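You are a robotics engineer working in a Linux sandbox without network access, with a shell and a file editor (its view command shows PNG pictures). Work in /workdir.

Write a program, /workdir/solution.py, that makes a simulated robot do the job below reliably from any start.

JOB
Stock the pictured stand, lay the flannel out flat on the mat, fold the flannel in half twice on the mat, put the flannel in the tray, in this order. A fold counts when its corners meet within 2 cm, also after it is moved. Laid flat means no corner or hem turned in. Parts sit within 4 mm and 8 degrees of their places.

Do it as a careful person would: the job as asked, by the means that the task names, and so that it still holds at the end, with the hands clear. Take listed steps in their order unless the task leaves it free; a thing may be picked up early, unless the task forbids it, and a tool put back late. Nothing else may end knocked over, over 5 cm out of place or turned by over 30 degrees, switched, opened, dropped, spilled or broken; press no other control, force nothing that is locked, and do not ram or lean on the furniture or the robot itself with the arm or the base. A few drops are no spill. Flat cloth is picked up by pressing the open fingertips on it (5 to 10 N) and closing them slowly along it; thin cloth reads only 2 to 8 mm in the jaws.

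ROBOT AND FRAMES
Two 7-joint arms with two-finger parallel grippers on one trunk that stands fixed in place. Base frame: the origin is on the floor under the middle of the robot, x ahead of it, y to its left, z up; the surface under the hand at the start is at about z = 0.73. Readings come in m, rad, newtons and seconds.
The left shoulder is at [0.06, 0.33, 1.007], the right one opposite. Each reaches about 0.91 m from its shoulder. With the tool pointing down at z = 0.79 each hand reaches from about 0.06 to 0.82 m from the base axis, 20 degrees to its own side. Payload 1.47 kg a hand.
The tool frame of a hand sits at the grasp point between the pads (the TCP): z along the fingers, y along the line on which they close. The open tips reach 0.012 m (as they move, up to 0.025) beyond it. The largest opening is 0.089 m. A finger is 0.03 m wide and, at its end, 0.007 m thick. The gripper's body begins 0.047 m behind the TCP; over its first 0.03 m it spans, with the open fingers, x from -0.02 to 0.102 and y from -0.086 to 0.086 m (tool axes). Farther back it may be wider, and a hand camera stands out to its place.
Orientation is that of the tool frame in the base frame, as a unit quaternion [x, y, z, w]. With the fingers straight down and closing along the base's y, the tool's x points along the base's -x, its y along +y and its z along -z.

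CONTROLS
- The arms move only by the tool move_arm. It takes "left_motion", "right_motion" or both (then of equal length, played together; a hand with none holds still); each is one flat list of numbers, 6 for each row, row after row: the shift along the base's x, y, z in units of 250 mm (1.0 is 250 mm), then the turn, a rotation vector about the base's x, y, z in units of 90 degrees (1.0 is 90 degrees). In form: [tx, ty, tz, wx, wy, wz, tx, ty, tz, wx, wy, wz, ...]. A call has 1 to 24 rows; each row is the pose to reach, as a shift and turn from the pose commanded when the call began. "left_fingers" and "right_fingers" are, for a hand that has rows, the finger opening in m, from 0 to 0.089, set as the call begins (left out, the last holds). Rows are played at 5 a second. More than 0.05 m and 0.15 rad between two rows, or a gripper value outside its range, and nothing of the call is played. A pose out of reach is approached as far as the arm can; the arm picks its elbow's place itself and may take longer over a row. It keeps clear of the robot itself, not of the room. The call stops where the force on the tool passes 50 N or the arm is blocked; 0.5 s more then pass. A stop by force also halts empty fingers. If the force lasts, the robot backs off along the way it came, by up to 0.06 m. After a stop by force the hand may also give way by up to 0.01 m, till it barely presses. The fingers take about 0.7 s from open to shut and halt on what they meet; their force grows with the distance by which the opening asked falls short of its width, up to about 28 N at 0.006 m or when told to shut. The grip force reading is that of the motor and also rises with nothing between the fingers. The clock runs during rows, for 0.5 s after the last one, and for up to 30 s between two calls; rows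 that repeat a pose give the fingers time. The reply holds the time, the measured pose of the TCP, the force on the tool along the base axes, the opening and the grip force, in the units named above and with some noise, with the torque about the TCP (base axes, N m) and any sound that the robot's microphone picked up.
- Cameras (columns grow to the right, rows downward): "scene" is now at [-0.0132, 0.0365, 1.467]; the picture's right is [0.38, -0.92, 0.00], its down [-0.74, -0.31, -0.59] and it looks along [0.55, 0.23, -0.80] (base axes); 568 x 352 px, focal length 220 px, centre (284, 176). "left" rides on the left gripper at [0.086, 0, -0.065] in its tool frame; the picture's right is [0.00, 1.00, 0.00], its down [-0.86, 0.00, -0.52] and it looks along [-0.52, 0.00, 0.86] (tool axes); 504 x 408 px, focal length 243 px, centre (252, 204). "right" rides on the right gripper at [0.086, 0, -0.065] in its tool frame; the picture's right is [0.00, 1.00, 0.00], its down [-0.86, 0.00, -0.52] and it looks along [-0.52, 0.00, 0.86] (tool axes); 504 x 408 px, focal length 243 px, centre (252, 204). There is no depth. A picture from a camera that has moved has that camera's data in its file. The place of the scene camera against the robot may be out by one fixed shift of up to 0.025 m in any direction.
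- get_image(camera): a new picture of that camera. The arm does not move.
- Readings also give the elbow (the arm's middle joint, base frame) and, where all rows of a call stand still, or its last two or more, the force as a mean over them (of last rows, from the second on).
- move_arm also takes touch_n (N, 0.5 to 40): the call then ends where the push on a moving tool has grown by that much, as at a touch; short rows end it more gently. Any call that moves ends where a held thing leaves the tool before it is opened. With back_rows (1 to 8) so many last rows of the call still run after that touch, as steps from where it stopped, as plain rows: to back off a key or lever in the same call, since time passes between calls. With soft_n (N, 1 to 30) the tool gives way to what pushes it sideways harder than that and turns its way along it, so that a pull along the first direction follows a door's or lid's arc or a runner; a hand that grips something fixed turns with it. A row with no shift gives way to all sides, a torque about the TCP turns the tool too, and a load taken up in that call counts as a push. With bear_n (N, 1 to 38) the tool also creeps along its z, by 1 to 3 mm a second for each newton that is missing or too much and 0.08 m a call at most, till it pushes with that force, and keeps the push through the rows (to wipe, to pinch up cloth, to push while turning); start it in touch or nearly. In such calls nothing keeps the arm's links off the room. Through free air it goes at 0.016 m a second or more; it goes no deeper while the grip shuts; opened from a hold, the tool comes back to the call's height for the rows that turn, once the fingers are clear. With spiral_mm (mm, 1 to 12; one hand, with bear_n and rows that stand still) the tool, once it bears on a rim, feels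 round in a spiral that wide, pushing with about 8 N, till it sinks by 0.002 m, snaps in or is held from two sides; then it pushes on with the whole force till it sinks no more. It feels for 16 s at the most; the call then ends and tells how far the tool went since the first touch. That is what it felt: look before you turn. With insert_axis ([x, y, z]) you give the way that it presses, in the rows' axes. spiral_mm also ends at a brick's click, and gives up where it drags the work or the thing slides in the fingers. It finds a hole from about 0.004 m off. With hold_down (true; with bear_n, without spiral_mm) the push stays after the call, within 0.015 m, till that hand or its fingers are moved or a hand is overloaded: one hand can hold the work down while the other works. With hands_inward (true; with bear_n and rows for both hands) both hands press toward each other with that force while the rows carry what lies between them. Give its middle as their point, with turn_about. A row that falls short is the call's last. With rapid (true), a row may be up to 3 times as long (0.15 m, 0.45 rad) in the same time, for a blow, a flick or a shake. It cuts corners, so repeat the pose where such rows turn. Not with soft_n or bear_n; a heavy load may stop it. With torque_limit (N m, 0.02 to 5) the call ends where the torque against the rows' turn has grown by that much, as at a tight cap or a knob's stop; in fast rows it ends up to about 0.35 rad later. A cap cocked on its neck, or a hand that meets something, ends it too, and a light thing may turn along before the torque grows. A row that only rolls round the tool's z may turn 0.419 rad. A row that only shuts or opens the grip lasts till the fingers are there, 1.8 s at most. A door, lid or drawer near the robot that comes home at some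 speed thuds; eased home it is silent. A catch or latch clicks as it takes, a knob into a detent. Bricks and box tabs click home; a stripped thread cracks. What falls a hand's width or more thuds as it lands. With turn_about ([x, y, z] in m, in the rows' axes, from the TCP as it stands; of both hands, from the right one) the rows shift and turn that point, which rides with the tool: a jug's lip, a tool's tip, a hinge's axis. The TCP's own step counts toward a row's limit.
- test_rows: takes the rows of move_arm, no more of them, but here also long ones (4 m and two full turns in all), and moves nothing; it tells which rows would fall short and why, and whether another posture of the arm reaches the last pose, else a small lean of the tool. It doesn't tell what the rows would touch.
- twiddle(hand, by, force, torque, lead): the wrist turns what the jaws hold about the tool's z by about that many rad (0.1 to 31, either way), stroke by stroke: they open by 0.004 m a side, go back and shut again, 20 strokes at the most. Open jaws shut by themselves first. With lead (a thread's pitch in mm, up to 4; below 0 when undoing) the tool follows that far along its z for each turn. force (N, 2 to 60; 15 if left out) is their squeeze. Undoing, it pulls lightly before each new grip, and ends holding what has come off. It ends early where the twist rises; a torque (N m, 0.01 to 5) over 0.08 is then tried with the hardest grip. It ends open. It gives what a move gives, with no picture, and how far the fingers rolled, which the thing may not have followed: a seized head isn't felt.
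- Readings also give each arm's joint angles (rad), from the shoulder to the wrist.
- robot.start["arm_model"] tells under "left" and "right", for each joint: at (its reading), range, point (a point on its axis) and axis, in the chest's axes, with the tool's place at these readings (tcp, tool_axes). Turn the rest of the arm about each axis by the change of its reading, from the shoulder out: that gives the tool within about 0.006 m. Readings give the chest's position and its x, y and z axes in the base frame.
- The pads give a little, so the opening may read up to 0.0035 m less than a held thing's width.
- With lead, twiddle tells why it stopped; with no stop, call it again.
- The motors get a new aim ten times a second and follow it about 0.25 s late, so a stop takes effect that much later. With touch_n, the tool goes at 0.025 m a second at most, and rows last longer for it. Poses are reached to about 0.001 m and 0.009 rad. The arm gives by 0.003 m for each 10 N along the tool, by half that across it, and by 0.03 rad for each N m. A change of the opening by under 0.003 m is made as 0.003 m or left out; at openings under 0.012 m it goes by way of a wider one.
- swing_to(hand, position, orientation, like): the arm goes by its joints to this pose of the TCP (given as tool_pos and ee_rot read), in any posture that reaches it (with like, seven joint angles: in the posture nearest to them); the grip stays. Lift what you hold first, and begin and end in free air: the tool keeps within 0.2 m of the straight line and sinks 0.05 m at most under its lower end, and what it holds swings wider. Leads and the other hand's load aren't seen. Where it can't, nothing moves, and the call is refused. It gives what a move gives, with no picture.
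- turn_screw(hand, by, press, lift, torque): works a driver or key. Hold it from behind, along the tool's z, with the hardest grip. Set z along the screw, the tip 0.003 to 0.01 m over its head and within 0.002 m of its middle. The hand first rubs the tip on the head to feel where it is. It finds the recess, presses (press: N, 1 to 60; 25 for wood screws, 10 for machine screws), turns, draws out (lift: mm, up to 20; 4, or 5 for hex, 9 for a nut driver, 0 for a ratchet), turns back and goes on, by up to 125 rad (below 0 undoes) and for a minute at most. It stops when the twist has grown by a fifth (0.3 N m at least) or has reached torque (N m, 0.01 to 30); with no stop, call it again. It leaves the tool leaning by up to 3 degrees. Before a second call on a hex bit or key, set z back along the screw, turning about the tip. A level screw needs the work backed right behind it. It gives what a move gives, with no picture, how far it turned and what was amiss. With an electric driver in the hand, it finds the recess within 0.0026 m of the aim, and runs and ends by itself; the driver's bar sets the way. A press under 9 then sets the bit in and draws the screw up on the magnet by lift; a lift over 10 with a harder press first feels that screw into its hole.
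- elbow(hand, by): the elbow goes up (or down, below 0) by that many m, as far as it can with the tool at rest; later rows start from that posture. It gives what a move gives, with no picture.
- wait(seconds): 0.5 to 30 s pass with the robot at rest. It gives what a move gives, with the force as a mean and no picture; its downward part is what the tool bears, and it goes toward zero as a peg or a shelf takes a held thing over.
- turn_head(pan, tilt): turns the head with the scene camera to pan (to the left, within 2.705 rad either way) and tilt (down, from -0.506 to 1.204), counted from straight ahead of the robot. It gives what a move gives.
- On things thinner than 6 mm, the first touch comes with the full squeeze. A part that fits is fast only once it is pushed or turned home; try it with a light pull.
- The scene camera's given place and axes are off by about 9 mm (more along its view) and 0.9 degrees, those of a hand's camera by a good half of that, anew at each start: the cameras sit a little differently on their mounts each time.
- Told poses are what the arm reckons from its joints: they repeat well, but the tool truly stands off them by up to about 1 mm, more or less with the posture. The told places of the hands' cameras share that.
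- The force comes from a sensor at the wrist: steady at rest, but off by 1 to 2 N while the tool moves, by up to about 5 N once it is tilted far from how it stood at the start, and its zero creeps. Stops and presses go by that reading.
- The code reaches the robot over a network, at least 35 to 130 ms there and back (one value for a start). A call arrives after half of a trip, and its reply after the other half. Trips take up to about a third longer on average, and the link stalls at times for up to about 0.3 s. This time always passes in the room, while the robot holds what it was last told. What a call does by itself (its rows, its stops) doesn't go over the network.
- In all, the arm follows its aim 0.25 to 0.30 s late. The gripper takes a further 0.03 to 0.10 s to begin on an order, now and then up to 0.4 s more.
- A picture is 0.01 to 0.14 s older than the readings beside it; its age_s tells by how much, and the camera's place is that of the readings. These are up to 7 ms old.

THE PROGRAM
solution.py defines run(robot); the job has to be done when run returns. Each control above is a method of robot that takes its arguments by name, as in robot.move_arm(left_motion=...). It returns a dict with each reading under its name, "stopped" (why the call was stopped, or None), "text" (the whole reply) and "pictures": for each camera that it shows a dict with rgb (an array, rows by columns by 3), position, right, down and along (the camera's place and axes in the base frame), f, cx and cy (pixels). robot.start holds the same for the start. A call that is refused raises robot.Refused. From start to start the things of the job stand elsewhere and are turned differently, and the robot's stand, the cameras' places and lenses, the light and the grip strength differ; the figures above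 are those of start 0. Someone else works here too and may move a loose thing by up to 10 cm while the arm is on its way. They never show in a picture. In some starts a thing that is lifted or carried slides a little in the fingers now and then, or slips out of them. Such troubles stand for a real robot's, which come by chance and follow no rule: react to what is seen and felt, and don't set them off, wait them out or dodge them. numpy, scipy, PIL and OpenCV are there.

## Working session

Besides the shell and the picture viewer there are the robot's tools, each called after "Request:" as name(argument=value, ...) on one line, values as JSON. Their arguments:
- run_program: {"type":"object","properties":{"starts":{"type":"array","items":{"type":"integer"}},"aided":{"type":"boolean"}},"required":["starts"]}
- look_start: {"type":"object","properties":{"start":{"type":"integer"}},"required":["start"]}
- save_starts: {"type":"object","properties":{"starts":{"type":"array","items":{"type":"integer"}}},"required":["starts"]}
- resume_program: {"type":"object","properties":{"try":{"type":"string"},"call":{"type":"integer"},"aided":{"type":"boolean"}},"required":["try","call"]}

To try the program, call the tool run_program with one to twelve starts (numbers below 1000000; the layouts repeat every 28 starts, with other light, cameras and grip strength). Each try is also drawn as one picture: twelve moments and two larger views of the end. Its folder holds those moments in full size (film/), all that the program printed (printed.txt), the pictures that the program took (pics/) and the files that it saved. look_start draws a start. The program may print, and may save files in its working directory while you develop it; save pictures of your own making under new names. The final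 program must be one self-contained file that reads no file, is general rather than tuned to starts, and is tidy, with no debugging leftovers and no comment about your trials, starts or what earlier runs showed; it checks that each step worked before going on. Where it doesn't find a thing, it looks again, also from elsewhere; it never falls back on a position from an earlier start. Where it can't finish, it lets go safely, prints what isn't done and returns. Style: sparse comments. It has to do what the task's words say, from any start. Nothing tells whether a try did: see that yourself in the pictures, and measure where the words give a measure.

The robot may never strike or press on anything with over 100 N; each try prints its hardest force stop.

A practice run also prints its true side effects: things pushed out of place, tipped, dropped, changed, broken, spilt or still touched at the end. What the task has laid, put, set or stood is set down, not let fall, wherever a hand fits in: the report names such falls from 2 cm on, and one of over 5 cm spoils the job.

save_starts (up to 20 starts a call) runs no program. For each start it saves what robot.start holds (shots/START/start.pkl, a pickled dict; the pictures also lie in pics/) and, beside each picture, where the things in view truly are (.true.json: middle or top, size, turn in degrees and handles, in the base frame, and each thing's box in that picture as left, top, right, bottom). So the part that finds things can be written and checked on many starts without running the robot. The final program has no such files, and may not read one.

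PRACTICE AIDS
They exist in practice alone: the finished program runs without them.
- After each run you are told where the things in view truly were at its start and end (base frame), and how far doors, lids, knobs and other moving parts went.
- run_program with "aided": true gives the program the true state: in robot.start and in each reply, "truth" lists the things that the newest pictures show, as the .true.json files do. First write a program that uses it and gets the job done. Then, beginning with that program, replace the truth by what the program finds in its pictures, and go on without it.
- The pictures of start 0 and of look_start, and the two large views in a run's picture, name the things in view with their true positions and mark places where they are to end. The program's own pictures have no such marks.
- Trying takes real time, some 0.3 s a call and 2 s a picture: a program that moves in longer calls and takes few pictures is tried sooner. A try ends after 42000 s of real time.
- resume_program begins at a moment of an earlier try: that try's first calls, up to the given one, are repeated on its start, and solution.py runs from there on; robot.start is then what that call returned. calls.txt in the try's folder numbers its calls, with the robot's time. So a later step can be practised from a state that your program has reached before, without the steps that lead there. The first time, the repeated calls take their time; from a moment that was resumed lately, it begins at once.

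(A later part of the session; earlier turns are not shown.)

View /workdir/view/a.png

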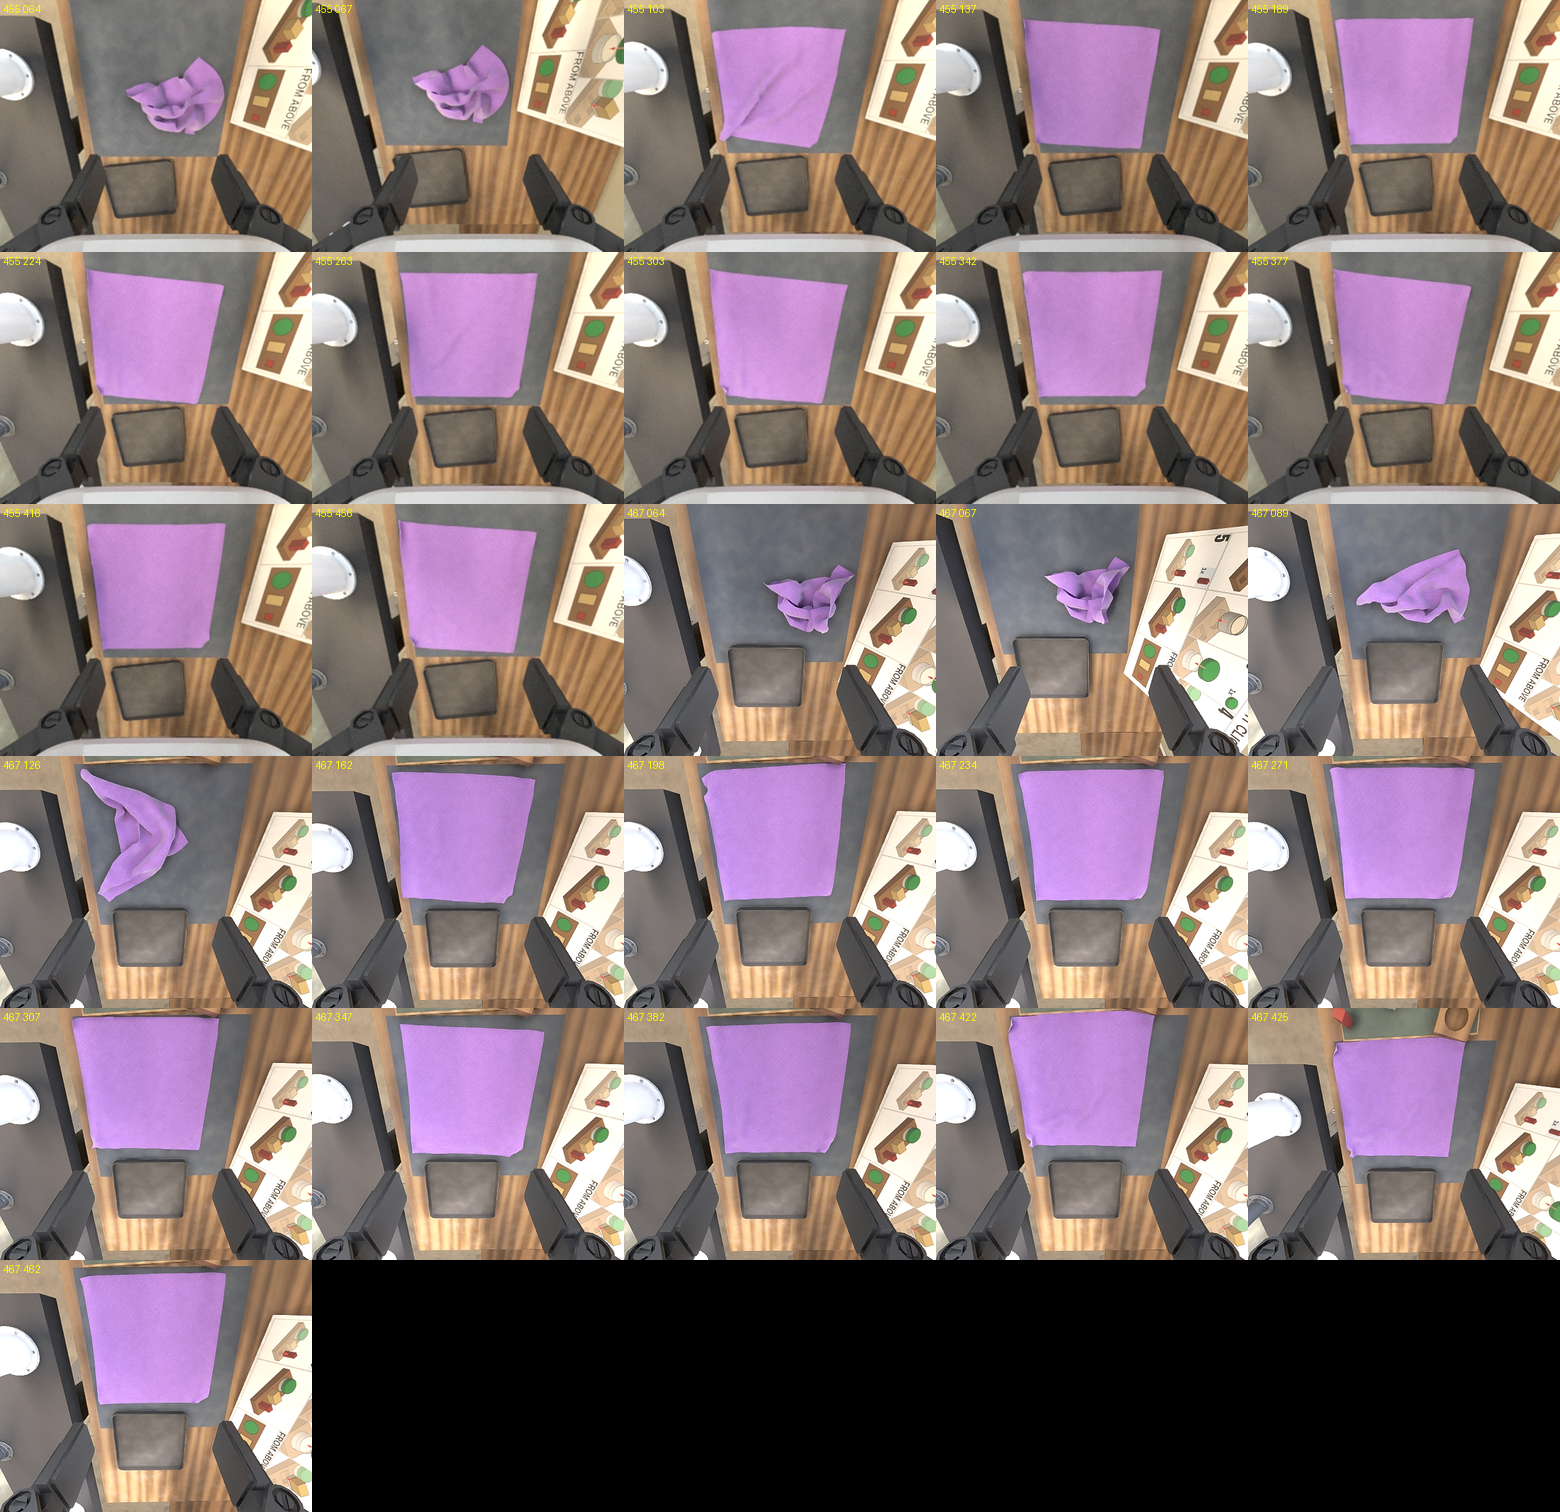

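```bash
cd /workdir; for s in 448 449 450 452 453 460 462 473; do echo == $s; cat runs/062_start$s/printed.txt | cut -c1-200; done
```

```text
== 448
flat 3.5 g3.7 g3.1 u101.5/s47.4/b16 2301 o0.69 z1,1,1,28 >0 t=143
flat 1.8 g2.7 g4.4 u21.7/s12.4/b6 3210 o0.96 z11,9,1,1 >0 t=219
flat 0.7 g2.7 g2.0 u-0.5/s7.3/b3 c3.7 c1.2 2301 o1.00 z1,1,14,5 >1 t=309
fold1 g2.4,2.4 v1 170,343 P6,9 far1,-9 near0,0 z1,1,1,7 >2 t=360
fold2 g3.7 g4.4 hang139,145,145,134 v11 A19 x-3,0,-2,-17 y-8,0,-3,-8 z4,4,2,1 >3 t=441
stow g3.1,4.8 hang135,149,151,149 v1 A16 x-11,0,-1,-5 y-11,0,-7,-4 z8,10,9,5 >4 t=510
end t=510
== 449
flat 2.3 g2.4 g3.2 u127.7/s45.0/b8 1301 o0.74 z5,16,1,5 >0 t=173
flat 1.4 g2.8 g2.8 u8.0/s1.7/b6 c4.0 c5.3 2103 o0.98 z3,10,10,1 >1 t=255
fold1 g2.4,2.4 v1 171,342 P4,9 far-4,-8 near-1,3 z2,1,1,3 >2 t=311
fold2 g3.8 g4.6 hang134,143,145,136 v11 A15 x-6,0,-3,-14 y-4,0,-1,-4 z8,4,3,1 >3 t=392
stow g3.5,4.9 hang129,150,151,148 v1 A18 x-16,0,-1,-6 y-6,0,-7,-4 z13,8,8,6 >4 t=464
end t=464
== 450
flat 2.8 g2.0 g2.7 u16.9/s14.1/b7 2301 o0.98 z1,1,1,5 >0 t=197
flat 0.6 g2.7 g2.7 u0.2/s2.5/b3 c0.7 c12.5 3210 o0.98 z12,11,10,1 >0 t=284
flat 0.4 g2.7 g2.0 u3.0/s10.2/b5 2301 o1.00 z1,1,10,1 >0 t=361
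flat 0.8 g2.4 u3.4/s8.3/b5 c2.3 c9.8 2301 o0.99 z1,1,11,1 >0 t=414
flat 1.3 g2.4 g2.4 u-0.8/s8.0/b3 c4.2 c3.8 3210 o1.00 z4,11,12,1 >1 t=499
fold1 g2.4,2.4 v1 170,343 P9,11 far-7,1 near-2,-9 z9,1,1,1 >2 t=556
fold2 g3.6 g4.1 hang130,148,147,136 v01 A21 x-18,0,-4,-20 y-3,0,5,-6 z12,2,1,2 >3 t=643
stow g4.1,4.8 hang131,153,154,145 v1 A23 x-18,0,-1,-14 y-8,0,3,-10 z17,7,6,6 >4 t=716
end t=716
== 452
flat 3.3 g2.0 g3.2 u61.3/s16.7/b9 2301 o0.89 z1,1,1,11 >0 t=172
flat 1.2 g8.1 g2.9 u-0.5/s1.2/b6 c0.8 c10.3 3210 o1.00 z10,7,3,1 >0 t=258
flat 2.2 g2.3 u6.8/s2.3/b8 c1.1 c10.2 3210 o1.00 z10,6,1,1 >0 t=316
flat 2.3 g2.0 g2.3 u35.7/s5.6/b6 2301 o0.88 z3,1,4,14 >0 t=389
flat 0.0 g3.2 g2.9 u16.5/s19.0/b6 2301 o0.95 z2,1,15,15 >0 t=462
flat 0.6 g2.9 g2.9 u2.9/s3.3/b7 c1.8 c11.1 3210 o1.00 z12,9,1,1 >0 t=550
flat 2.6 g2.9 g2.9 u0.7/s6.7/b3 c4.5 c2.2 3012 o1.00 z1,12,10,6 >1 t=644
fold1 g2.3,2.3 v1 173,345 P7,14 far-6,-1 near-9,-8 z4,1,1,8 >2 t=700
fold2 g4.0 g4.4 hang131,144,141,136 v11 A18 x-8,0,-6,-18 y-1,0,5,-4 z8,2,2,1 >3 t=784
end t=851
== 453
flat 2.7 g2.0 g2.8 u14.9/s14.7/b6 2301 o0.97 z1,1,1,5 >0 t=165
flat 0.4 g2.8 g2.8 u0.2/s2.8/b4 c-0.0 c13.0 3210 o1.00 z12,10,9,1 >0 t=249
flat 1.1 g2.4 g2.8 u2.5/s7.2/b5 c0.8 c4.8 2301 o1.00 z1,1,10,1 >1 t=341
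fold1 g2.4,2.4 v1 171,340 P4,6 far6,-2 near2,-3 z2,1,1,2 >2 t=393
fold2 g3.6 g4.4 hang121,125,124,119 v11 A14 x3,0,-1,-11 y-4,0,0,-3 z7,6,4,4 >3 t=474
stow g4.0,5.2 hang135,149,149,150 v1 A16 x-14,0,-4,-5 y-7,0,-6,-3 z11,12,11,7 >4 t=546
end t=546
== 460
flat 2.3 g2.8 g3.2 u113.4/s21.1/b22 0321 o0.75 z1,6,1,1 >0 t=192
flat 2.0 g2.8 g2.8 u0.7/s2.8/b3 c1.3 c1.1 3012 o1.00 z2,12,12,1 >1 t=279
fold1 g2.4,2.4 v1 171,340 P7,9 far-6,1 near-8,-4 z5,1,1,2 >2 t=331
fold2 g4.0 g4.8 hang138,145,143,140 v11 A11 x-5,0,-4,-11 y0,0,6,-1 z8,3,3,1 >3 t=415
stow g4.4,6.4 hang129,148,146,148 v1 A14 x-13,0,-3,-6 y-4,0,4,2 z10,8,7,5 >4 t=484
end t=484
== 462
flat 3.3 g2.0 g3.3 u97.0/s19.6/b10 2301 o0.71 z6,2,1,5 >0 t=189
flat 1.8 g2.9 g2.9 u2.6/s2.9/b6 c3.7 c5.3 2103 o1.00 z6,9,10,1 >1 t=271
fold1 g2.4,2.4 v1 170,344 P10,13 far0,-11 near0,-10 z8,1,1,1 >2 t=323
fold2 g3.5 g3.5 hang130,156,152,131 v01 A34 x-18,0,-6,-30 y-17,0,2,-16 z9,7,2,2 >3 t=406
stow g4.4,4.0 hang125,151,150,135 v0 A25 x-16,0,-3,-18 y-19,0,1,-12 z13,11,6,5 >4 t=475
end t=475
== 473
flat 2.0 g2.1 g3.2 u14.7/s7.9/b10 2301 o0.98 z1,1,1,5 >0 t=175
flat 1.3 g2.8 g2.8 u15.2/s13.8/b6 3210 o0.96 z13,10,7,1 >0 t=251
flat 1.6 g2.8 g2.8 u7.2/s2.1/b7 2301 o0.96 z39,10,12,10 >0 t=330
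flat 1.6 g2.8 g2.8 u-1.7/s0.0/b4 c6.8 2103 o1.00 z10,8,7,7 >0 t=399
flat 0.9 g2.8 g2.1 u2.9/s1.3/b5 c4.8 c24.7 1032 o1.00 z20,1,7,8 >0 t=488
flat 0.6 g2.4 g2.4 u17.2/s8.8/b14 0123 o0.98 z12,3,1,1 >0 t=566
flat 1.0 g2.1 g2.4 u0.9/s1.1/b4 c13.2 0321 o1.00 z15,11,5,14 >0 t=632
flat 0.8 g2.8 g2.4 u-0.2/s2.0/b4 c3.3 c4.1 0123 o1.00 z14,7,12,1 >1 t=713
fold1 g2.4,2.4 v1 173,346 P10,15 far5,-10 near1,-10 z11,1,3,1 >2 t=763
fold2 g4.6 g4.9 hang134,134,137,128 v11 A24 x5,0,-3,-17 y-5,0,-5,-11 z12,1,1,5 >3 t=847
end t=855
```

```bash
cd /workdir && cat src/10_core.py src/28_bench.py
```

```text
"""Stocks the polishing stand, then spreads the flannel, folds it twice and lays it in the tray."""
import contextlib
import copy
import itertools
from collections import namedtuple
from functools import cached_property, lru_cache

import cv2
import numpy as np
from scipy import ndimage
from scipy.optimize import least_squares
from scipy.spatial import cKDTree
from scipy.spatial.transform import Rotation as Rot

PI = np.pi
UP = np.array([0.0, 0.0, 1.0])
TABLE = 0.73
BOARD_TOP = TABLE + 0.01
TRAY_FLOOR = TABLE + 0.004
SIDE = 0.335
OPEN = 0.089
HANDS = ("left", "right")
SHOULDER = {"left": np.array([0.06, 0.33, 1.007]), "right": np.array([0.06, -0.33, 1.007])}
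CAMERA_MOUNT = np.array([0.086, 0.0, -0.065])
CAMERA_AXES = np.array([[0, 1, 0], [-0.855, 0, -0.519], [-0.519, 0, 0.855]]).T
POINTING_DOWN = Rot.from_quat([0, 1, 0, 0])


class Trouble(Exception):
    """A step could not be done."""


def vec(*parts):
    return np.hstack(parts).astype(float)


def norm(v):
    return np.linalg.norm(v, axis=-1)


def unit(v):
    return np.asarray(v, float) / max(np.linalg.norm(v), 1e-9)


def heading(angle):
    return np.array([np.cos(angle), np.sin(angle)])


def angle_of(v):
    return np.arctan2(v[1], v[0])


def left_of(v):
    return np.array([-v[1], v[0]])


def wrap(angle, about=0.0, period=2 * PI):
    return (angle - about + period / 2) % period - period / 2 + about


def turned(yaw):
    return Rot.from_rotvec(yaw * UP)


def rises(values, low, high):
    return np.clip((values - low) / (high - low), 0, 1)


def grid(*axes):
    return np.array(list(itertools.product(*axes)), float)


# ---------------------------------------------------------------- the hands

def tip_reach(gap):
    """How far the fingertips stand beyond the TCP; they swing on an arc."""
    return float(np.interp(gap, [0, 0.02, 0.035, 0.05, 0.07, OPEN], [0.0255, 0.0257, 0.025, 0.0235, 0.019, 0.012]))


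def finger_points(gap, side, reach):
    return np.vstack([grid((-0.015, 0, 0.015), side * (gap / 2 + vec(0, 0.007 + 0.45 * back)), [reach - back])
                      for back in np.linspace(0, reach + 0.047, 7)])


@lru_cache(maxsize=None)
def hand_points(gap, shut_to):
    """Points all over a hand whose fingers close from one opening to another."""
    body = grid(np.linspace(-0.02, 0.02, 3), np.linspace(-0.086, 0.086, 9), (-0.047, -0.077))
    camera = grid(np.linspace(0.04, 0.102, 4), np.linspace(-0.03, 0.03, 4), (-0.047, -0.09))
    wrist = np.array([vec((0.052 if z < 0.2 else 0.06) * heading(a), -z) for a in np.arange(12) * PI / 6 for z in np.arange(0.09, 0.42, 0.04)])
    return np.vstack([body, camera, wrist] + [finger_points(gap, side, tip_reach(shut_to)) for side in (-1, 1)])


class Pose:
    """A tool pose: place, yaw (not wrapped) and lean (the level way in which the fingers point, in rad)."""

    def __init__(self, p, yaw, lean=(0.0, 0.0)):
        self.p, self.yaw, self.lean = np.array(p, float), float(yaw), np.array(lean, float)

    @staticmethod
    def of(p, rot, near_yaw):
        z = rot.apply(UP)
        lean = unit(z[:2]) * np.arctan2(norm(z[:2]), -z[2])
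        x = (Pose.tilt(lean).inv() * rot).apply([1, 0, 0])
        return Pose(p, wrap(angle_of(-x), near_yaw), lean)

    @staticmethod
    def tilt(lean):
        return Rot.from_rotvec([lean[1], -lean[0], 0.0])

    @staticmethod
    def by_point(place, yaw, lean=(0.0, 0.0), point=(0.0, 0.0, 0.0255)):
        """The pose that brings a point of the tool (the shut fingertips, if none is named) to a place."""
        pose = Pose(place, yaw, lean)
        return pose.moved(-pose.rot.apply(point))

    @cached_property
    def rot(self):
        return Pose.tilt(self.lean) * turned(self.yaw) * POINTING_DOWN

    def point(self, local):
        return self.p + self.rot.apply(local)

    def moved(self, shift):
        return Pose(self.p + shift, self.yaw, self.lean)

    def at_height(self, z):
        return Pose(vec(self.p[:2], z), self.yaw, self.lean)

    def backed(self, distance):
        return Pose(self.point(-distance * UP), self.yaw, self.lean)

    def toward(self, other, share):
        return Pose(self.p + share * (other.p - self.p), self.yaw + share * (other.yaw - self.yaw),
                    self.lean + share * (other.lean - self.lean))


def azimuth(hand, p):
    return angle_of(np.asarray(p)[:2] - SHOULDER[hand][:2])


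def wrist_slack(hand, pose):
    """How far the last joint is from its end stop, in rad; the stop is where the camera faces the shoulder."""
    turn = pose.yaw - azimuth(hand, pose.point([0, 0, -0.25]))
    return min(-0.09 - turn, turn + 6.19)


def reach_slack(hand, pose):
    """How much farther the arm could stretch, in m."""
    axis = pose.rot.apply(UP)
    flange = pose.p - 0.247 * axis - SHOULDER[hand]
    across = flange - axis * (flange @ axis)
    return 0.64 - norm(flange - 0.076 * unit(across))


def within_reach(hand, pose):
    return wrist_slack(hand, pose) > 0.3 and reach_slack(hand, pose) > 0.005


def other_hand(hand):
    return HANDS[hand == "left"]


def apart(first, second):
    """The room between the two hands at these poses."""
    a, b = (pose.point(hand_points(0.05, 0)) for pose in (first, second))
    return cKDTree(a).query(b)[0].min()


def viewpoint(target, height, yaw, slant=0.0):
    """The pose whose camera is height above the target and sees it clear of the fingers, slant off the plumb line."""
    ahead = heading(yaw)
    eye = vec(np.asarray(target)[:2] - ahead * height * np.tan(slant), TABLE + height)
    return Pose.by_point(eye, yaw, ahead * (slant - 0.3), CAMERA_MOUNT)


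class Rig:
    """The robot, with the poses last commanded and the corrections of the hand cameras' mounts."""

    def __init__(self, robot):
        self.robot, self.now, self.sounds = robot, robot.start, ""
        self.aim = {hand: self.pose(hand) for hand in HANDS}
        self.mount = {hand: np.zeros(6) for hand in HANDS}

    def pose(self, hand):
        p, wrist = np.array(self.now[hand + "_tool_pos"]), self.now[hand + "_joint angles"][6]
        near_yaw = azimuth(hand, p) - PI + (wrist if hand == "left" else -wrist)
        return Pose.of(p, Rot.from_quat(self.now[hand + "_ee_rot"]), near_yaw)

    def force(self, hand):
        return np.array(self.now.get(hand + "_mean force", self.now[hand + "_wrist_force"]))

    def gap(self, hand):
        return self.now[hand + "_finger_gap"]

    def bumped(self):
        return "leant on" in self.now["text"] or "was blocked" in self.now["text"]

    def rows(self, hand, poses):
        start = self.aim[hand]
        back = start.rot.inv()
        return [float(x) for q in poses for x in vec((q.p - start.p) / 0.25, (q.rot * back).as_rotvec() / (PI / 2))]

    def play(self, tracks, fingers=None, **options):
        """Plays a pose a row for each hand. Returns whether all rows ran to their end."""
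        count = len(next(iter(tracks.values())))
        for first in range(0, count, 24):
            part = {hand: track[first:first + 24] for hand, track in tracks.items()}
            call = {hand + "_motion": self.rows(hand, poses) for hand, poses in part.items()}
            if fingers is not None and first == 0:
                call.update({hand + "_fingers": float(np.clip(fingers, 0, OPEN)) for hand in part})
            self.now = self.robot.move_arm(**call, **options)
            self.sounds += "".join(text for text in self.now["text"].splitlines() if text.startswith("heard"))
            whole = not self.now["stopped"] and "out of reach" not in self.now["text"]
            for hand, poses in part.items():
                rested = len(poses) > 1 and poses[-1] is poses[-2] and norm(self.force(hand)) < 2.5
                self.aim[hand] = poses[-1] if whole and not options and not rested else self.pose(hand)
            if not whole:
                return False
        return True

    def tracks(self, routes, step, rest):
        """Cuts routes (waypoints for each hand, None to stay) into rows of at most step metres."""
        tracks = {hand: [self.aim[hand]] for hand in routes}
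        for goals in zip(*routes.values()):
            legs = [(track[-1], goal or track[-1]) for track, goal in zip(tracks.values(), goals)]
            size = max(max(norm(b.p - a.p) / step, np.hypot(b.yaw - a.yaw, norm(b.lean - a.lean)) / 0.13) for a, b in legs)
            count = max(1, int(np.ceil(size)))
            for track, (a, b) in zip(tracks.values(), legs):
                track += [a.toward(b, (k + 1) / count) for k in range(count)]
        return {hand: track[1:] + track[-1:] * rest for hand, track in tracks.items()}

    def move(self, routes, step=0.04, fingers=None, rest=0, **options):
        return self.play(self.tracks(routes, step, rest), fingers, **options)

    def go(self, hand, *route, **options):
        return self.move({hand: route}, **options)

    def stay(self, hands, rows=1, fingers=None, **options):
        hands = [hands] if isinstance(hands, str) else hands
        return self.play({hand: [self.aim[hand]] * rows for hand in hands}, fingers, **options)

    def settle(self, hand, pose, step=0.02):
        """Goes to a pose and works off what the arm misses it by."""
        for _ in range(3):
            if not self.go(hand, pose, step=step, rest=2):
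                return False
            there = self.pose(hand)
            if norm(there.p - pose.p) < 0.0004 and (there.rot * pose.rot.inv()).magnitude() < 0.005:
                break
        return True

    def can_play(self, routes):
        """Asks the robot whether the arms could follow these routes."""
        tracks = self.tracks(routes, 0.2, 0)
        count = len(next(iter(tracks.values())))
        picks = np.unique(np.linspace(0, count - 1, min(count, 24)).round().astype(int))
        reply = self.robot.test_rows(**{hand + "_motion": self.rows(hand, [track[k] for k in picks])
                                        for hand, track in tracks.items()})
        return "every row is in reach" in reply["text"]

    def swing(self, hand, pose):
        """Goes to a pose in free air by the joints, ending with the elbow up."""
        sign, bearing = (-1 if hand == "left" else 1), azimuth(hand, pose.p)
        like = [sign * bearing, 0.0, 0.0, 1.8, 0.0, 1.3, -sign * (pose.yaw - bearing + PI)]
        try:
            self.now = self.robot.swing_to(hand=hand, position=pose.p.tolist(), orientation=pose.rot.as_quat().tolist(),
                                           like=[float(angle) for angle in like])
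        except self.robot.Refused:
            return False
        self.aim[hand] = pose
        return self.stay(hand, 2)

    def raise_elbow(self, hand):
        """Gets an elbow that has sunk toward the other arm out of its way."""
        aside = left_of(heading(azimuth(hand, self.aim[hand].p))) @ (self.now[hand + "_elbow"] - SHOULDER[hand])[:2]
        if aside * np.sign(SHOULDER[hand][1]) < -0.05:
            with contextlib.suppress(self.robot.Refused):
                self.now = self.robot.elbow(hand=hand, by=0.1)
            dbg("elbow", hand, aside, self.now[hand + "_elbow"], self.now[hand + "_joint angles"])

    def look(self, hand):
        picture = self.robot.get_image(camera=hand)["pictures"][hand]
        return View(picture, self.mount[hand], self.gap(hand))


# ---------------------------------------------------------------- the work bench

class Bench:
    """What is known to stand on the table, and moves that keep clear of it."""

    def __init__(self, rig):
        self.rig, self.things, self.bumps = rig, {}, 0
        self.wall, self.lowest = np.inf, TABLE

    def __getitem__(self, shape):
        return self.things[shape]

    def note(self, thing):
        self.things[thing.shape] = thing
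        return thing

    def room(self, points, skip=(), floor=TABLE + 0.001):
        """How far points keep from all things but those skipped, beyond the berth that each needs."""
        rooms = [thing.distance(points).min() - shape.berth for shape, thing in self.things.items() if shape not in skip and shape is not MAT]
        sill = 0.055 * (points[:, 2] > TABLE + 0.3)
        return min(rooms + [points[:, 2].min() - floor, self.wall - (points[:, 1] + sill).max()])

    def hand_room(self, pose, gap=OPEN, shut_to=None, **options):
        return self.room(pose.point(hand_points(round(gap, 3), round(gap if shut_to is None else shut_to, 3))), **options)

    def support(self, place):
        return BOARD_TOP if self[BOARD].inset(place)[0] > 0 else TRAY_FLOOR if self[TRAY].inset(place)[0] > 0 else TABLE

    def route(self, hand, goal, load=None):
        """The lowest clear way up, over and down to a goal; load is a held thing in the tool's frame."""
        start, gap, skip = self.rig.aim[hand], self.rig.gap(hand), [load.shape] if load else []
        points = np.vstack([hand_points(round(gap, 2), 0)] + ([load.hull()] if load else []))
        middle, other = start.toward(goal, 0.5), self.rig.aim[other_hand(hand)]
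        inner = Pose(vec(0.38, np.clip(middle.p[1], -0.1, 0.55), 0), middle.yaw)
        aside = [Pose(pose.p + 0.14 * unit((pose.p - other.p) * [1, 1, 0]), pose.yaw) for pose in (start, goal)]
        berth = min(0.04, apart(start, other), apart(goal, other)) - 0.008
        for via in ([], [inner], aside):
            for z in np.arange(max(TABLE + 0.04, self.lowest), TABLE + 0.3, 0.01):
                way = [pose.at_height(max(z, pose.p[2])) for pose in [start] + via + [goal]]
                steps = [a.toward(b, share) for a, b in zip(way, way[1:]) for share in np.linspace(0, 1, 9)]
                if all(self.room(pose.point(points), skip) > (0.006 if load else 0.015) for pose in steps):
                    if all(apart(pose, other) > berth for pose in steps):
                        return way + [goal]
                    break
        return [start.at_height(max(start.p[2], TABLE + 0.2)), goal.at_height(max(goal.p[2], TABLE + 0.2)), goal]

    def travel(self, hand, goal, load=None, fingers=None):
        """Takes a hand to a goal; where the arm's posture is in the way, it swings into a new one up in the air."""
        rig, route = self.rig, self.route(hand, goal, load)
        if not rig.can_play({hand: route}):
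            here = rig.aim[hand]
            above = [pose.at_height(max(pose.p[2], TABLE + 0.18)) for pose in (here, goal)]
            inner = Pose(vec(0.4, np.clip(goal.p[1], -0.1, 0.55), TABLE + 0.2), goal.yaw)
            rig.go(hand, above[0])
            if not rig.swing(hand, inner) or not rig.can_play({hand: self.route(hand, goal, load)}):
                return False
            route = self.route(hand, goal, load)
        arrived = rig.go(hand, *route, step=0.03 if load else 0.045, fingers=fingers, rest=2)
        if not arrived and rig.bumped():
            self.back_off(hand)
        return arrived

    def back_off(self, hand):
        """Frees an arm that has met something: toward the open middle of the table and upright."""
        self.bumps += 1
        here = self.rig.pose(hand)
        away = vec(0.05 * unit(vec(0.42, 0.25) - here.p[:2]), 0.01)
        self.rig.go(hand, Pose(here.p + away, here.yaw, here.lean / 2), step=0.01, rest=2)
        if self.bumps > 4:
            raise Trouble("an arm keeps meeting something")

    def park(self, hand):
        pose = Pose((0.36, 0.52, TABLE + 0.22), -1.8) if hand == "left" else Pose((0.33, -0.17, TABLE + 0.22), -1.6)
        if norm(self.rig.aim[hand].p - pose.p) > 0.02:
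            self.travel(hand, pose)

    def unwind(self, hand):
        """Brings an arm whose shoulder has wound up back into its plain posture."""
        if abs(self.rig.now[hand + "_joint angles"][2]) > 1.1:
            pose = Pose((0.43, 0.38 if hand == "left" else -0.17, TABLE + 0.24), -1.7)
            dbg("unwind", hand, self.rig.now[hand + "_joint angles"])
            if self.travel(hand, pose):
                self.rig.swing(hand, pose)
            dbg("unwound", hand, self.rig.now[hand + "_joint angles"])

    def view_of(self, hand, target, height, yaw, slant):
        """A picture of a spot, from the wanted side or the nearest one that is free and in reach."""
        for turn, more in sorted(grid(np.arange(-3, 3.1, 0.3), (0, 0.2, 0.4)), key=lambda pair: abs(pair[0]) + 2 * pair[1]):
            pose = viewpoint(target, height, yaw + turn, slant + more)
            if within_reach(hand, pose) and self.hand_room(pose) > 0.015 and self.travel(hand, pose, fingers=OPEN):
                break
        return self.rig.look(hand)

    def find(self, search, views, hand, place, sure=0.35):
        """Notes what a search of the pictures finds; while that is doubtful, the hand looks again from other sides."""
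        for attempt in range(4):
            thing = search(views)
            if thing.score > sure:
                return self.note(thing)
            views = views + [self.view_of(hand, place + 0.07 * heading(2 * attempt + k), 0.4, -0.5 - attempt - k, 0.2) for k in (0, 1.5)]
        raise Trouble(f"the {thing.shape.name} was not found")

    def survey(self):
        """Looks round with both hands, calibrates their cameras and finds everything."""
        rig, pictures = self.rig, {hand: [] for hand in HANDS}
        tours = {"left": [((0.56, 0.56), -0.3, 0.25), ((0.36, 0.58), -0.3, 0.1), ((0.46, 0.6), -1.6, 0.15),
                          ((0.39, 0.58), -3.0, 0.2), ((0.46, 0.6), -4.4, 0.3)],
                 "right": [((0.58, 0.14), 0.15, 0.5), ((0.42, -0.04), -0.3, 0.2), ((0.42, -0.1), -1.6, 0.1),
                           ((0.36, -0.05), -3.0, 0.2), ((0.44, 0.16), -4.4, 0.45)]}
        rig.move({hand: [rig.aim[hand].at_height(max(rig.aim[hand].p[2], TABLE + 0.28))] for hand in HANDS}, fingers=OPEN)
        for stops in zip(*tours.values()):
            rig.move({hand: [viewpoint(target, 0.37, yaw, slant)] for hand, (target, yaw, slant) in zip(tours, stops)}, rest=2)
            for hand in HANDS:
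                pictures[hand].append(rig.look(hand).picture)
        rig.move({"left": [Pose((0.4, 0.56, 1.0), -3.0)], "right": [Pose((0.3, -0.22, 1.0), -3.0)]})
        views = {}
        for hand, middle in (("left", (0.45, 0.5)), ("right", (0.45, 0.0))):
            rig.mount[hand] = calibrate(pictures[hand], middle)
            views[hand] = [View(picture, rig.mount[hand]) for picture in pictures[hand]]
        both = views["left"] + views["right"]
        self.find(find_leaflet, both, "left", vec(0.55, 0.2), 0.2)
        self.find(find_mat, both, "left", vec(0.47, 0.2))
        for shape, hand, place, yaws in ((BOARD, "left", vec(0.45, 0.55), np.arange(-0.5, 0.5, 0.03)),
                                         (TRAY, "right", vec(0.45, -0.08), np.arange(0, PI / 2, 0.04))):
            self.find(lambda seen: find_level(shape, seen, place, yaws), views[hand], hand, place)
        self.wall = find_wall(views["left"], self[BOARD])
        self.note(find_stand(views["left"], self[BOARD].p + [0.04, 0, 0], 0.66))
        for shape in PARTS:
            self.note(find_part(shape, views["left"], self[BOARD].p, 0.62))
```

```bash
cd /workdir && cat dev/nest.py dev/lab_m8.py dev/lab.py | cut -c1-220; ls -d runs/059* ; cat runs/059*/printed.txt | cut -c1-200 | head -60; for d in runs/060_*; do echo $d; grep -E "fold2|stow|Q" $d/printed.txt | cut -c1-260; done
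```

```text
def gaps(tag, rig, base):
    """Per-layer draw-in against the strip's corners."""
    def call(): rig.look('right')
    call.__code__ = call.__code__.replace(co_name='dbg' + tag)
    call()
    c = np.array(TRUTH['flannel']['own_corners']); o = base['order']; e = np.round((c - base['c'])[o] * 1000).astype(int)
    i = e[:, 0] * [-1, -1, 1, 1]
    text = '%s in%d/%d dy%d/%d g%.1f' % (tag, (i[0] + i[3]) / 2, (i[1] + i[2]) / 2, (e[0, 1] + e[3, 1]) / 2, (e[1, 1] + e[2, 1]) / 2, 1000 * rig.gap('right'))
    print(text, i, e[:, 1], 'top', TRUTH['flannel']['top_z'], 'F', rig.force('right'), rig.force('left'))
    return text
class Ridge:
    def __init__(s, f, crease, hems, base):
        s.f, s.rig, s.crease, s.hems, s.base = f, f.rig, crease, hems, base
        s.along = unit(hems.held - crease.held); s.span = norm(hems.held - crease.held); s.said = []
    def R(s, distance, height, lean): return Pose.by_point(vec(s.crease.held + distance * s.along, TABLE + height), s.hems.yaw, -lean * s.along)
    def L(s, height, lean, back=0.0): return Pose.by_point(vec(s.crease.held - back * s.along, TABLE + height), s.crease.yaw, lean * s.along)
    def note(s, tag): s.said.append(gaps(tag, s.rig, s.base))
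    def both(s, right, left, **o): return s.rig.move({'right': [right], 'left': [left]}, **{'step': 0.008, 'rest': 2, **o})
    def enter(s, H, gap=0.01):
        rig = s.rig
        rig.go('right', s.R(0.08, H + 0.027, 0.5), fingers=0.05)
        rig.go('left', s.L(H, 0.15), step=0.008, rest=1); s.note('lift')
        rig.go('right', s.R(0.056, H - 0.003, 0.5), s.R(0.048, H - 0.026, 0.5), step=0.01, rest=1)
        rig.stay('right', 3, fingers=gap)
    def shut(s, tag='shut'):
        s.rig.stay('right', 1, fingers=0); s.note(tag)

def run(robot):
    rig, bench = lab(robot, '050_start364'); f = Folder(bench)
    bench.lowest = TABLE + 0.13
    C = f.tips('left')[:2]; D = vec(.4953, .1093); yaw = rig.aim['left'].yaw; a = unit(D - C)
    pair = {'left': Pinch.across('left', C - a * .01, a, left_of(a), CREASE, 0)._replace(yaw=yaw), 'right': Pinch.across('right', D, -a, left_of(a), LAYERS, 0)._replace(yaw=-4.71)}
    base = {'c': np.array([[668, 111, 731], [331, 114, 731], [323, 118, 731], [659, 115, 731]]) / 1000, 'order': [0, 3, 2, 1]}
    r = Ridge(f, pair['left'], pair['right'], base)
    r.enter(0.115)
    r.both(r.R(0.122, 0.052, 0.42), r.L(0.115, 0)); r.note('slid')
    r.both(r.R(0.116, 0.028, 0.35), r.L(0.09, -0.1, 0.005)); r.note('half')
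    r.both(r.R(0.118, 0.007, 0.2), r.L(0.055, -0.15, 0.015)); r.note('low')
    r.shut()
    f.holding = dict(pair)
    spot = f.spot(PI, SIDE / 2, SIDE / 2, 0.11)
    f.carry({hand: stops[:2] for hand, stops in f.moving(pair, spot).items()}, spot.way, 0.022, rest=1)
    snap(rig, 'hang', ['right'])

import re, glob
RUN = int(os.path.basename(os.getcwd())[:3])
def lab(robot, source):
    rig = Rig(Spy(robot)); bench = Bench(rig)
    t = open('/workdir/runs/%s/log.txt' % source).read()
    for h, x in zip(HANDS, re.findall(r"array\((\[[^]]*\])\)", t[t.index('wall'):].split('\n')[0])): rig.mount[h] = np.array(eval(x))
    T = {}
    for f in sorted(glob.glob('/workdir/runs/%s/p*.pkl' % source)): T.update(pickle.load(open(f, 'rb'))['truth'])
    def th(shape, t, dy=0): return Thing(shape, np.array(t.get('centre', t.get('top')), float), turned(np.radians(t['yaw'] + dy)))
    bench.note(th(MAT, T['mat'], 90)); bench.note(th(TRAY, T['tray'])); bench.note(th(LEAFLET, T['leaflet'], 90))
    bench.note(th(BOARD, T['polishing board'], 90)); bench.note(th(STAND, T['polishing stand']))
    bench.wall = bench[MAT].p[1] + 0.6
    print('wall', 0.6, rig.mount)
    return rig, bench
def corners(): return np.array(TRUTH['flannel']['own_corners'])
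def snap(rig, tag, hands=HANDS):
    def call():
        for h in hands: rig.look(h)
    call.__code__ = call.__code__.replace(co_name='dbg' + tag)
    call()
    out = []
    for h in hands:
        q = rig.pose(h); tips = q.point([0, 0, tip_reach(rig.gap(h))])
        out.append('%s %s F%.1f Mx%.2f g%.1f' % (h[0], np.round((tips - TABLE * UP) * 1000, 1), rig.force(h)[2], q.rot.inv().apply(rig.now[h + '_moment'])[0], rig.gap(h) * 1000))
    print('%-7s' % tag, 't%.0f' % rig.now['t'], ' | '.join(out), cloth_truth()[10:])
def shift(rig, v, hands=HANDS, **o):
    return rig.move({h: [rig.aim[h].moved(np.asarray(v, float))] for h in hands}, **o)
runs/059_start364
runs/060_start420
fold2 g3.6 Q4 slid in36/30 dy31/30 g9.2 shut in35/30 dy29/28 g4.3 hang[132, 145, 150, 129] dx[127, 137, 136, 113] dy[-28, -17, -21, -30] v01 o0.26 A27 z4,3,1,3 >3 t=619
stow g4.0,4.0 hang[133, 152, 152, 146] dx[128, 146, 142, 131] dy[-21, -6, -20, -21] v0 o0.27 A23 z10,5,7,9 >4 t=697
runs/060_start421
fold2 g3.5 Q1 slid in39/33 dy29/26 g9.7 shut in37/34 dy14/11 g4.4 hang[129, 134, 135, 122] dx[130, 132, 129, 110] dy[-29, -27, -32, -35] v11 o0.27 A23 z7,5,4,7 >3 t=452
stow g4.0,6.4 hang[134, 140, 144, 140] dx[128, 134, 133, 127] dy[-7, -2, -20, -17] v0 o0.28 A18 z13,13,14,10 >4 t=523
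runs/060_start422
fold2 g3.7 Q2 slid in44/42 dy32/33 g10.3 shut in44/42 dy31/31 g5.3 hang[128, 132, 138, 121] dx[125, 127, 129, 111] dy[-26, -24, -24, -28] v11 o0.27 A18 z4,1,1,3 >3 t=397
stow g4.4,4.4 hang[134, 143, 146, 144] dx[130, 135, 137, 129] dy[-9, -7, -13, -9] v1 o0.26 A8 z10,5,7,8 >4 t=472
runs/060_start425
fold2 g3.6 Q1 slid in29/26 dy31/31 g9.2 shut in27/23 dy31/32 g4.0 hang[144, 152, 155, 135] dx[146, 150, 148, 130] dy[-17, -13, -16, -19] v11 o0.26 A21 z4,1,1,2 >3 t=377
stow g4.3,4.9 hang[132, 136, 139, 147] dx[115, 118, 115, 123] dy[-56, -56, -62, -50] v1 o0.27 A15 z10,5,7,8 >4 t=450
runs/060_start426
fold2 g4.3 Q2 slid in43/38 dy32/28 g9.5 shut in44/37 dy30/28 g4.3 hang[131, 138, 143, 120] dx[126, 132, 130, 109] dy[-28, -21, -24, -29] v01 o0.27 A26 z3,2,1,6 >3 t=442
stow g4.3,4.0 hang[132, 149, 151, 132] dx[132, 147, 146, 127] dy[-12, 2, -5, -10] v0 o0.28 A23 z10,7,5,9 >4 t=513
runs/060_start428
fold2 g4.1 Q4 slid in38/34 dy25/24 g9.2 shut in37/34 dy23/22 g4.3 hang[128, 135, 135, 127] dx[122, 126, 123, 116] dy[-24, -27, -26, -30] v11 o0.26 A18 z1,1,2,17 >3 t=513
stow g4.1,5.7 hang[136, 151, 152, 148] dx[130, 141, 142, 135] dy[-20, -21, -23, -25] v1 o0.26 A21 z5,5,7,22 >4 t=584
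runs/060_start429
fold2 g4.1 Q1 slid in32/30 dy29/30 g8.8 shut in35/34 dy24/24 g4.8 hang[134, 139, 139, 137] dx[134, 136, 134, 127] dy[-27, -25, -29, -24] v11 o0.27 A13 z12,1,2,4 >3 t=652
stow g4.1,13.3 o0.25 A11 z11,1,3,4 >3 t=695
stow g3.7,6.8 hang[131, 140, 142, 141] dx[130, 136, 135, 133] dy[-11, -8, -15, -7] v1 o0.26 A10 z14,5,6,9 >4 t=773
runs/060_start431
fold2 g3.6 Q3 slid in50/51 dy34/34 g9.2 shut in45/48 dy35/34 g4.9 hang[128, 143, 142, 138] dx[133, 138, 136, 128] dy[-22, -23, -19, -25] v11 o0.27 A11 z1,2,6,10 >3 t=451
stow g4.9,5.6 hang[137, 151, 150, 148] dx[138, 146, 144, 138] dy[3, 3, 4, 0] v1 o0.27 A9 z5,6,10,12 >4 t=525
runs/060_start435
fold2 g3.6 Q3 slid in49/49 dy34/33 g9.2 shut in49/49 dy32/31 g4.0 hang[133, 150, 146, 132] dx[130, 143, 137, 123] dy[-25, -23, -23, -27] v11 o0.27 A21 z1,1,3,6 >3 t=378
stow g4.3,4.9 hang[139, 152, 151, 146] dx[127, 134, 130, 121] dy[-27, -29, -38, -34] v1 o0.27 A14 z5,7,9,10 >4 t=447
runs/060_start438
fold2 g3.6 Q2 slid in44/43 dy34/33 g10.4 shut in43/41 dy34/33 g4.7 hang[127, 133, 136, 124] dx[125, 127, 127, 110] dy[-25, -24, -27, -28] v11 o0.26 A20 z12,1,4,6 >3 t=366
stow g3.6,6.1 hang[140, 149, 150, 149] dx[130, 135, 134, 127] dy[-7, -6, -14, -8] v1 o0.26 A10 z16,7,10,12 >4 t=436
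runs/060_start440
fold2 g3.6 Q4 slid in35/27 dy33/33 g8.8 shut in35/27 dy29/31 g3.9 hang[134, 148, 152, 128] dx[130, 143, 143, 113] dy[-26, -15, -17, -18] v01 o0.26 A30 z14,10,14,14 >3 t=684
stow g3.6,3.9 hang[132, 152, 152, 131] dx[132, 149, 147, 123] dy[-1, 16, 5, 4] v0 o0.27 A29 z18,13,19,19 >4 t=756
runs/060_start443
fold2 g3.6 Q3 slid in53/51 dy36/35 g9.2 shut in48/50 dy37/34 g4.0 hang[137, 144, 147, 125] dx[129, 134, 132, 112] dy[-27, -19, -23, -27] v11 o0.27 A24 z4,1,1,2 >3 t=366
stow g4.0,4.4 hang[134, 152, 152, 146] dx[130, 142, 141, 133] dy[5, 26, 14, 16] v1 o0.27 A23 z8,5,7,8 >4 t=439
```

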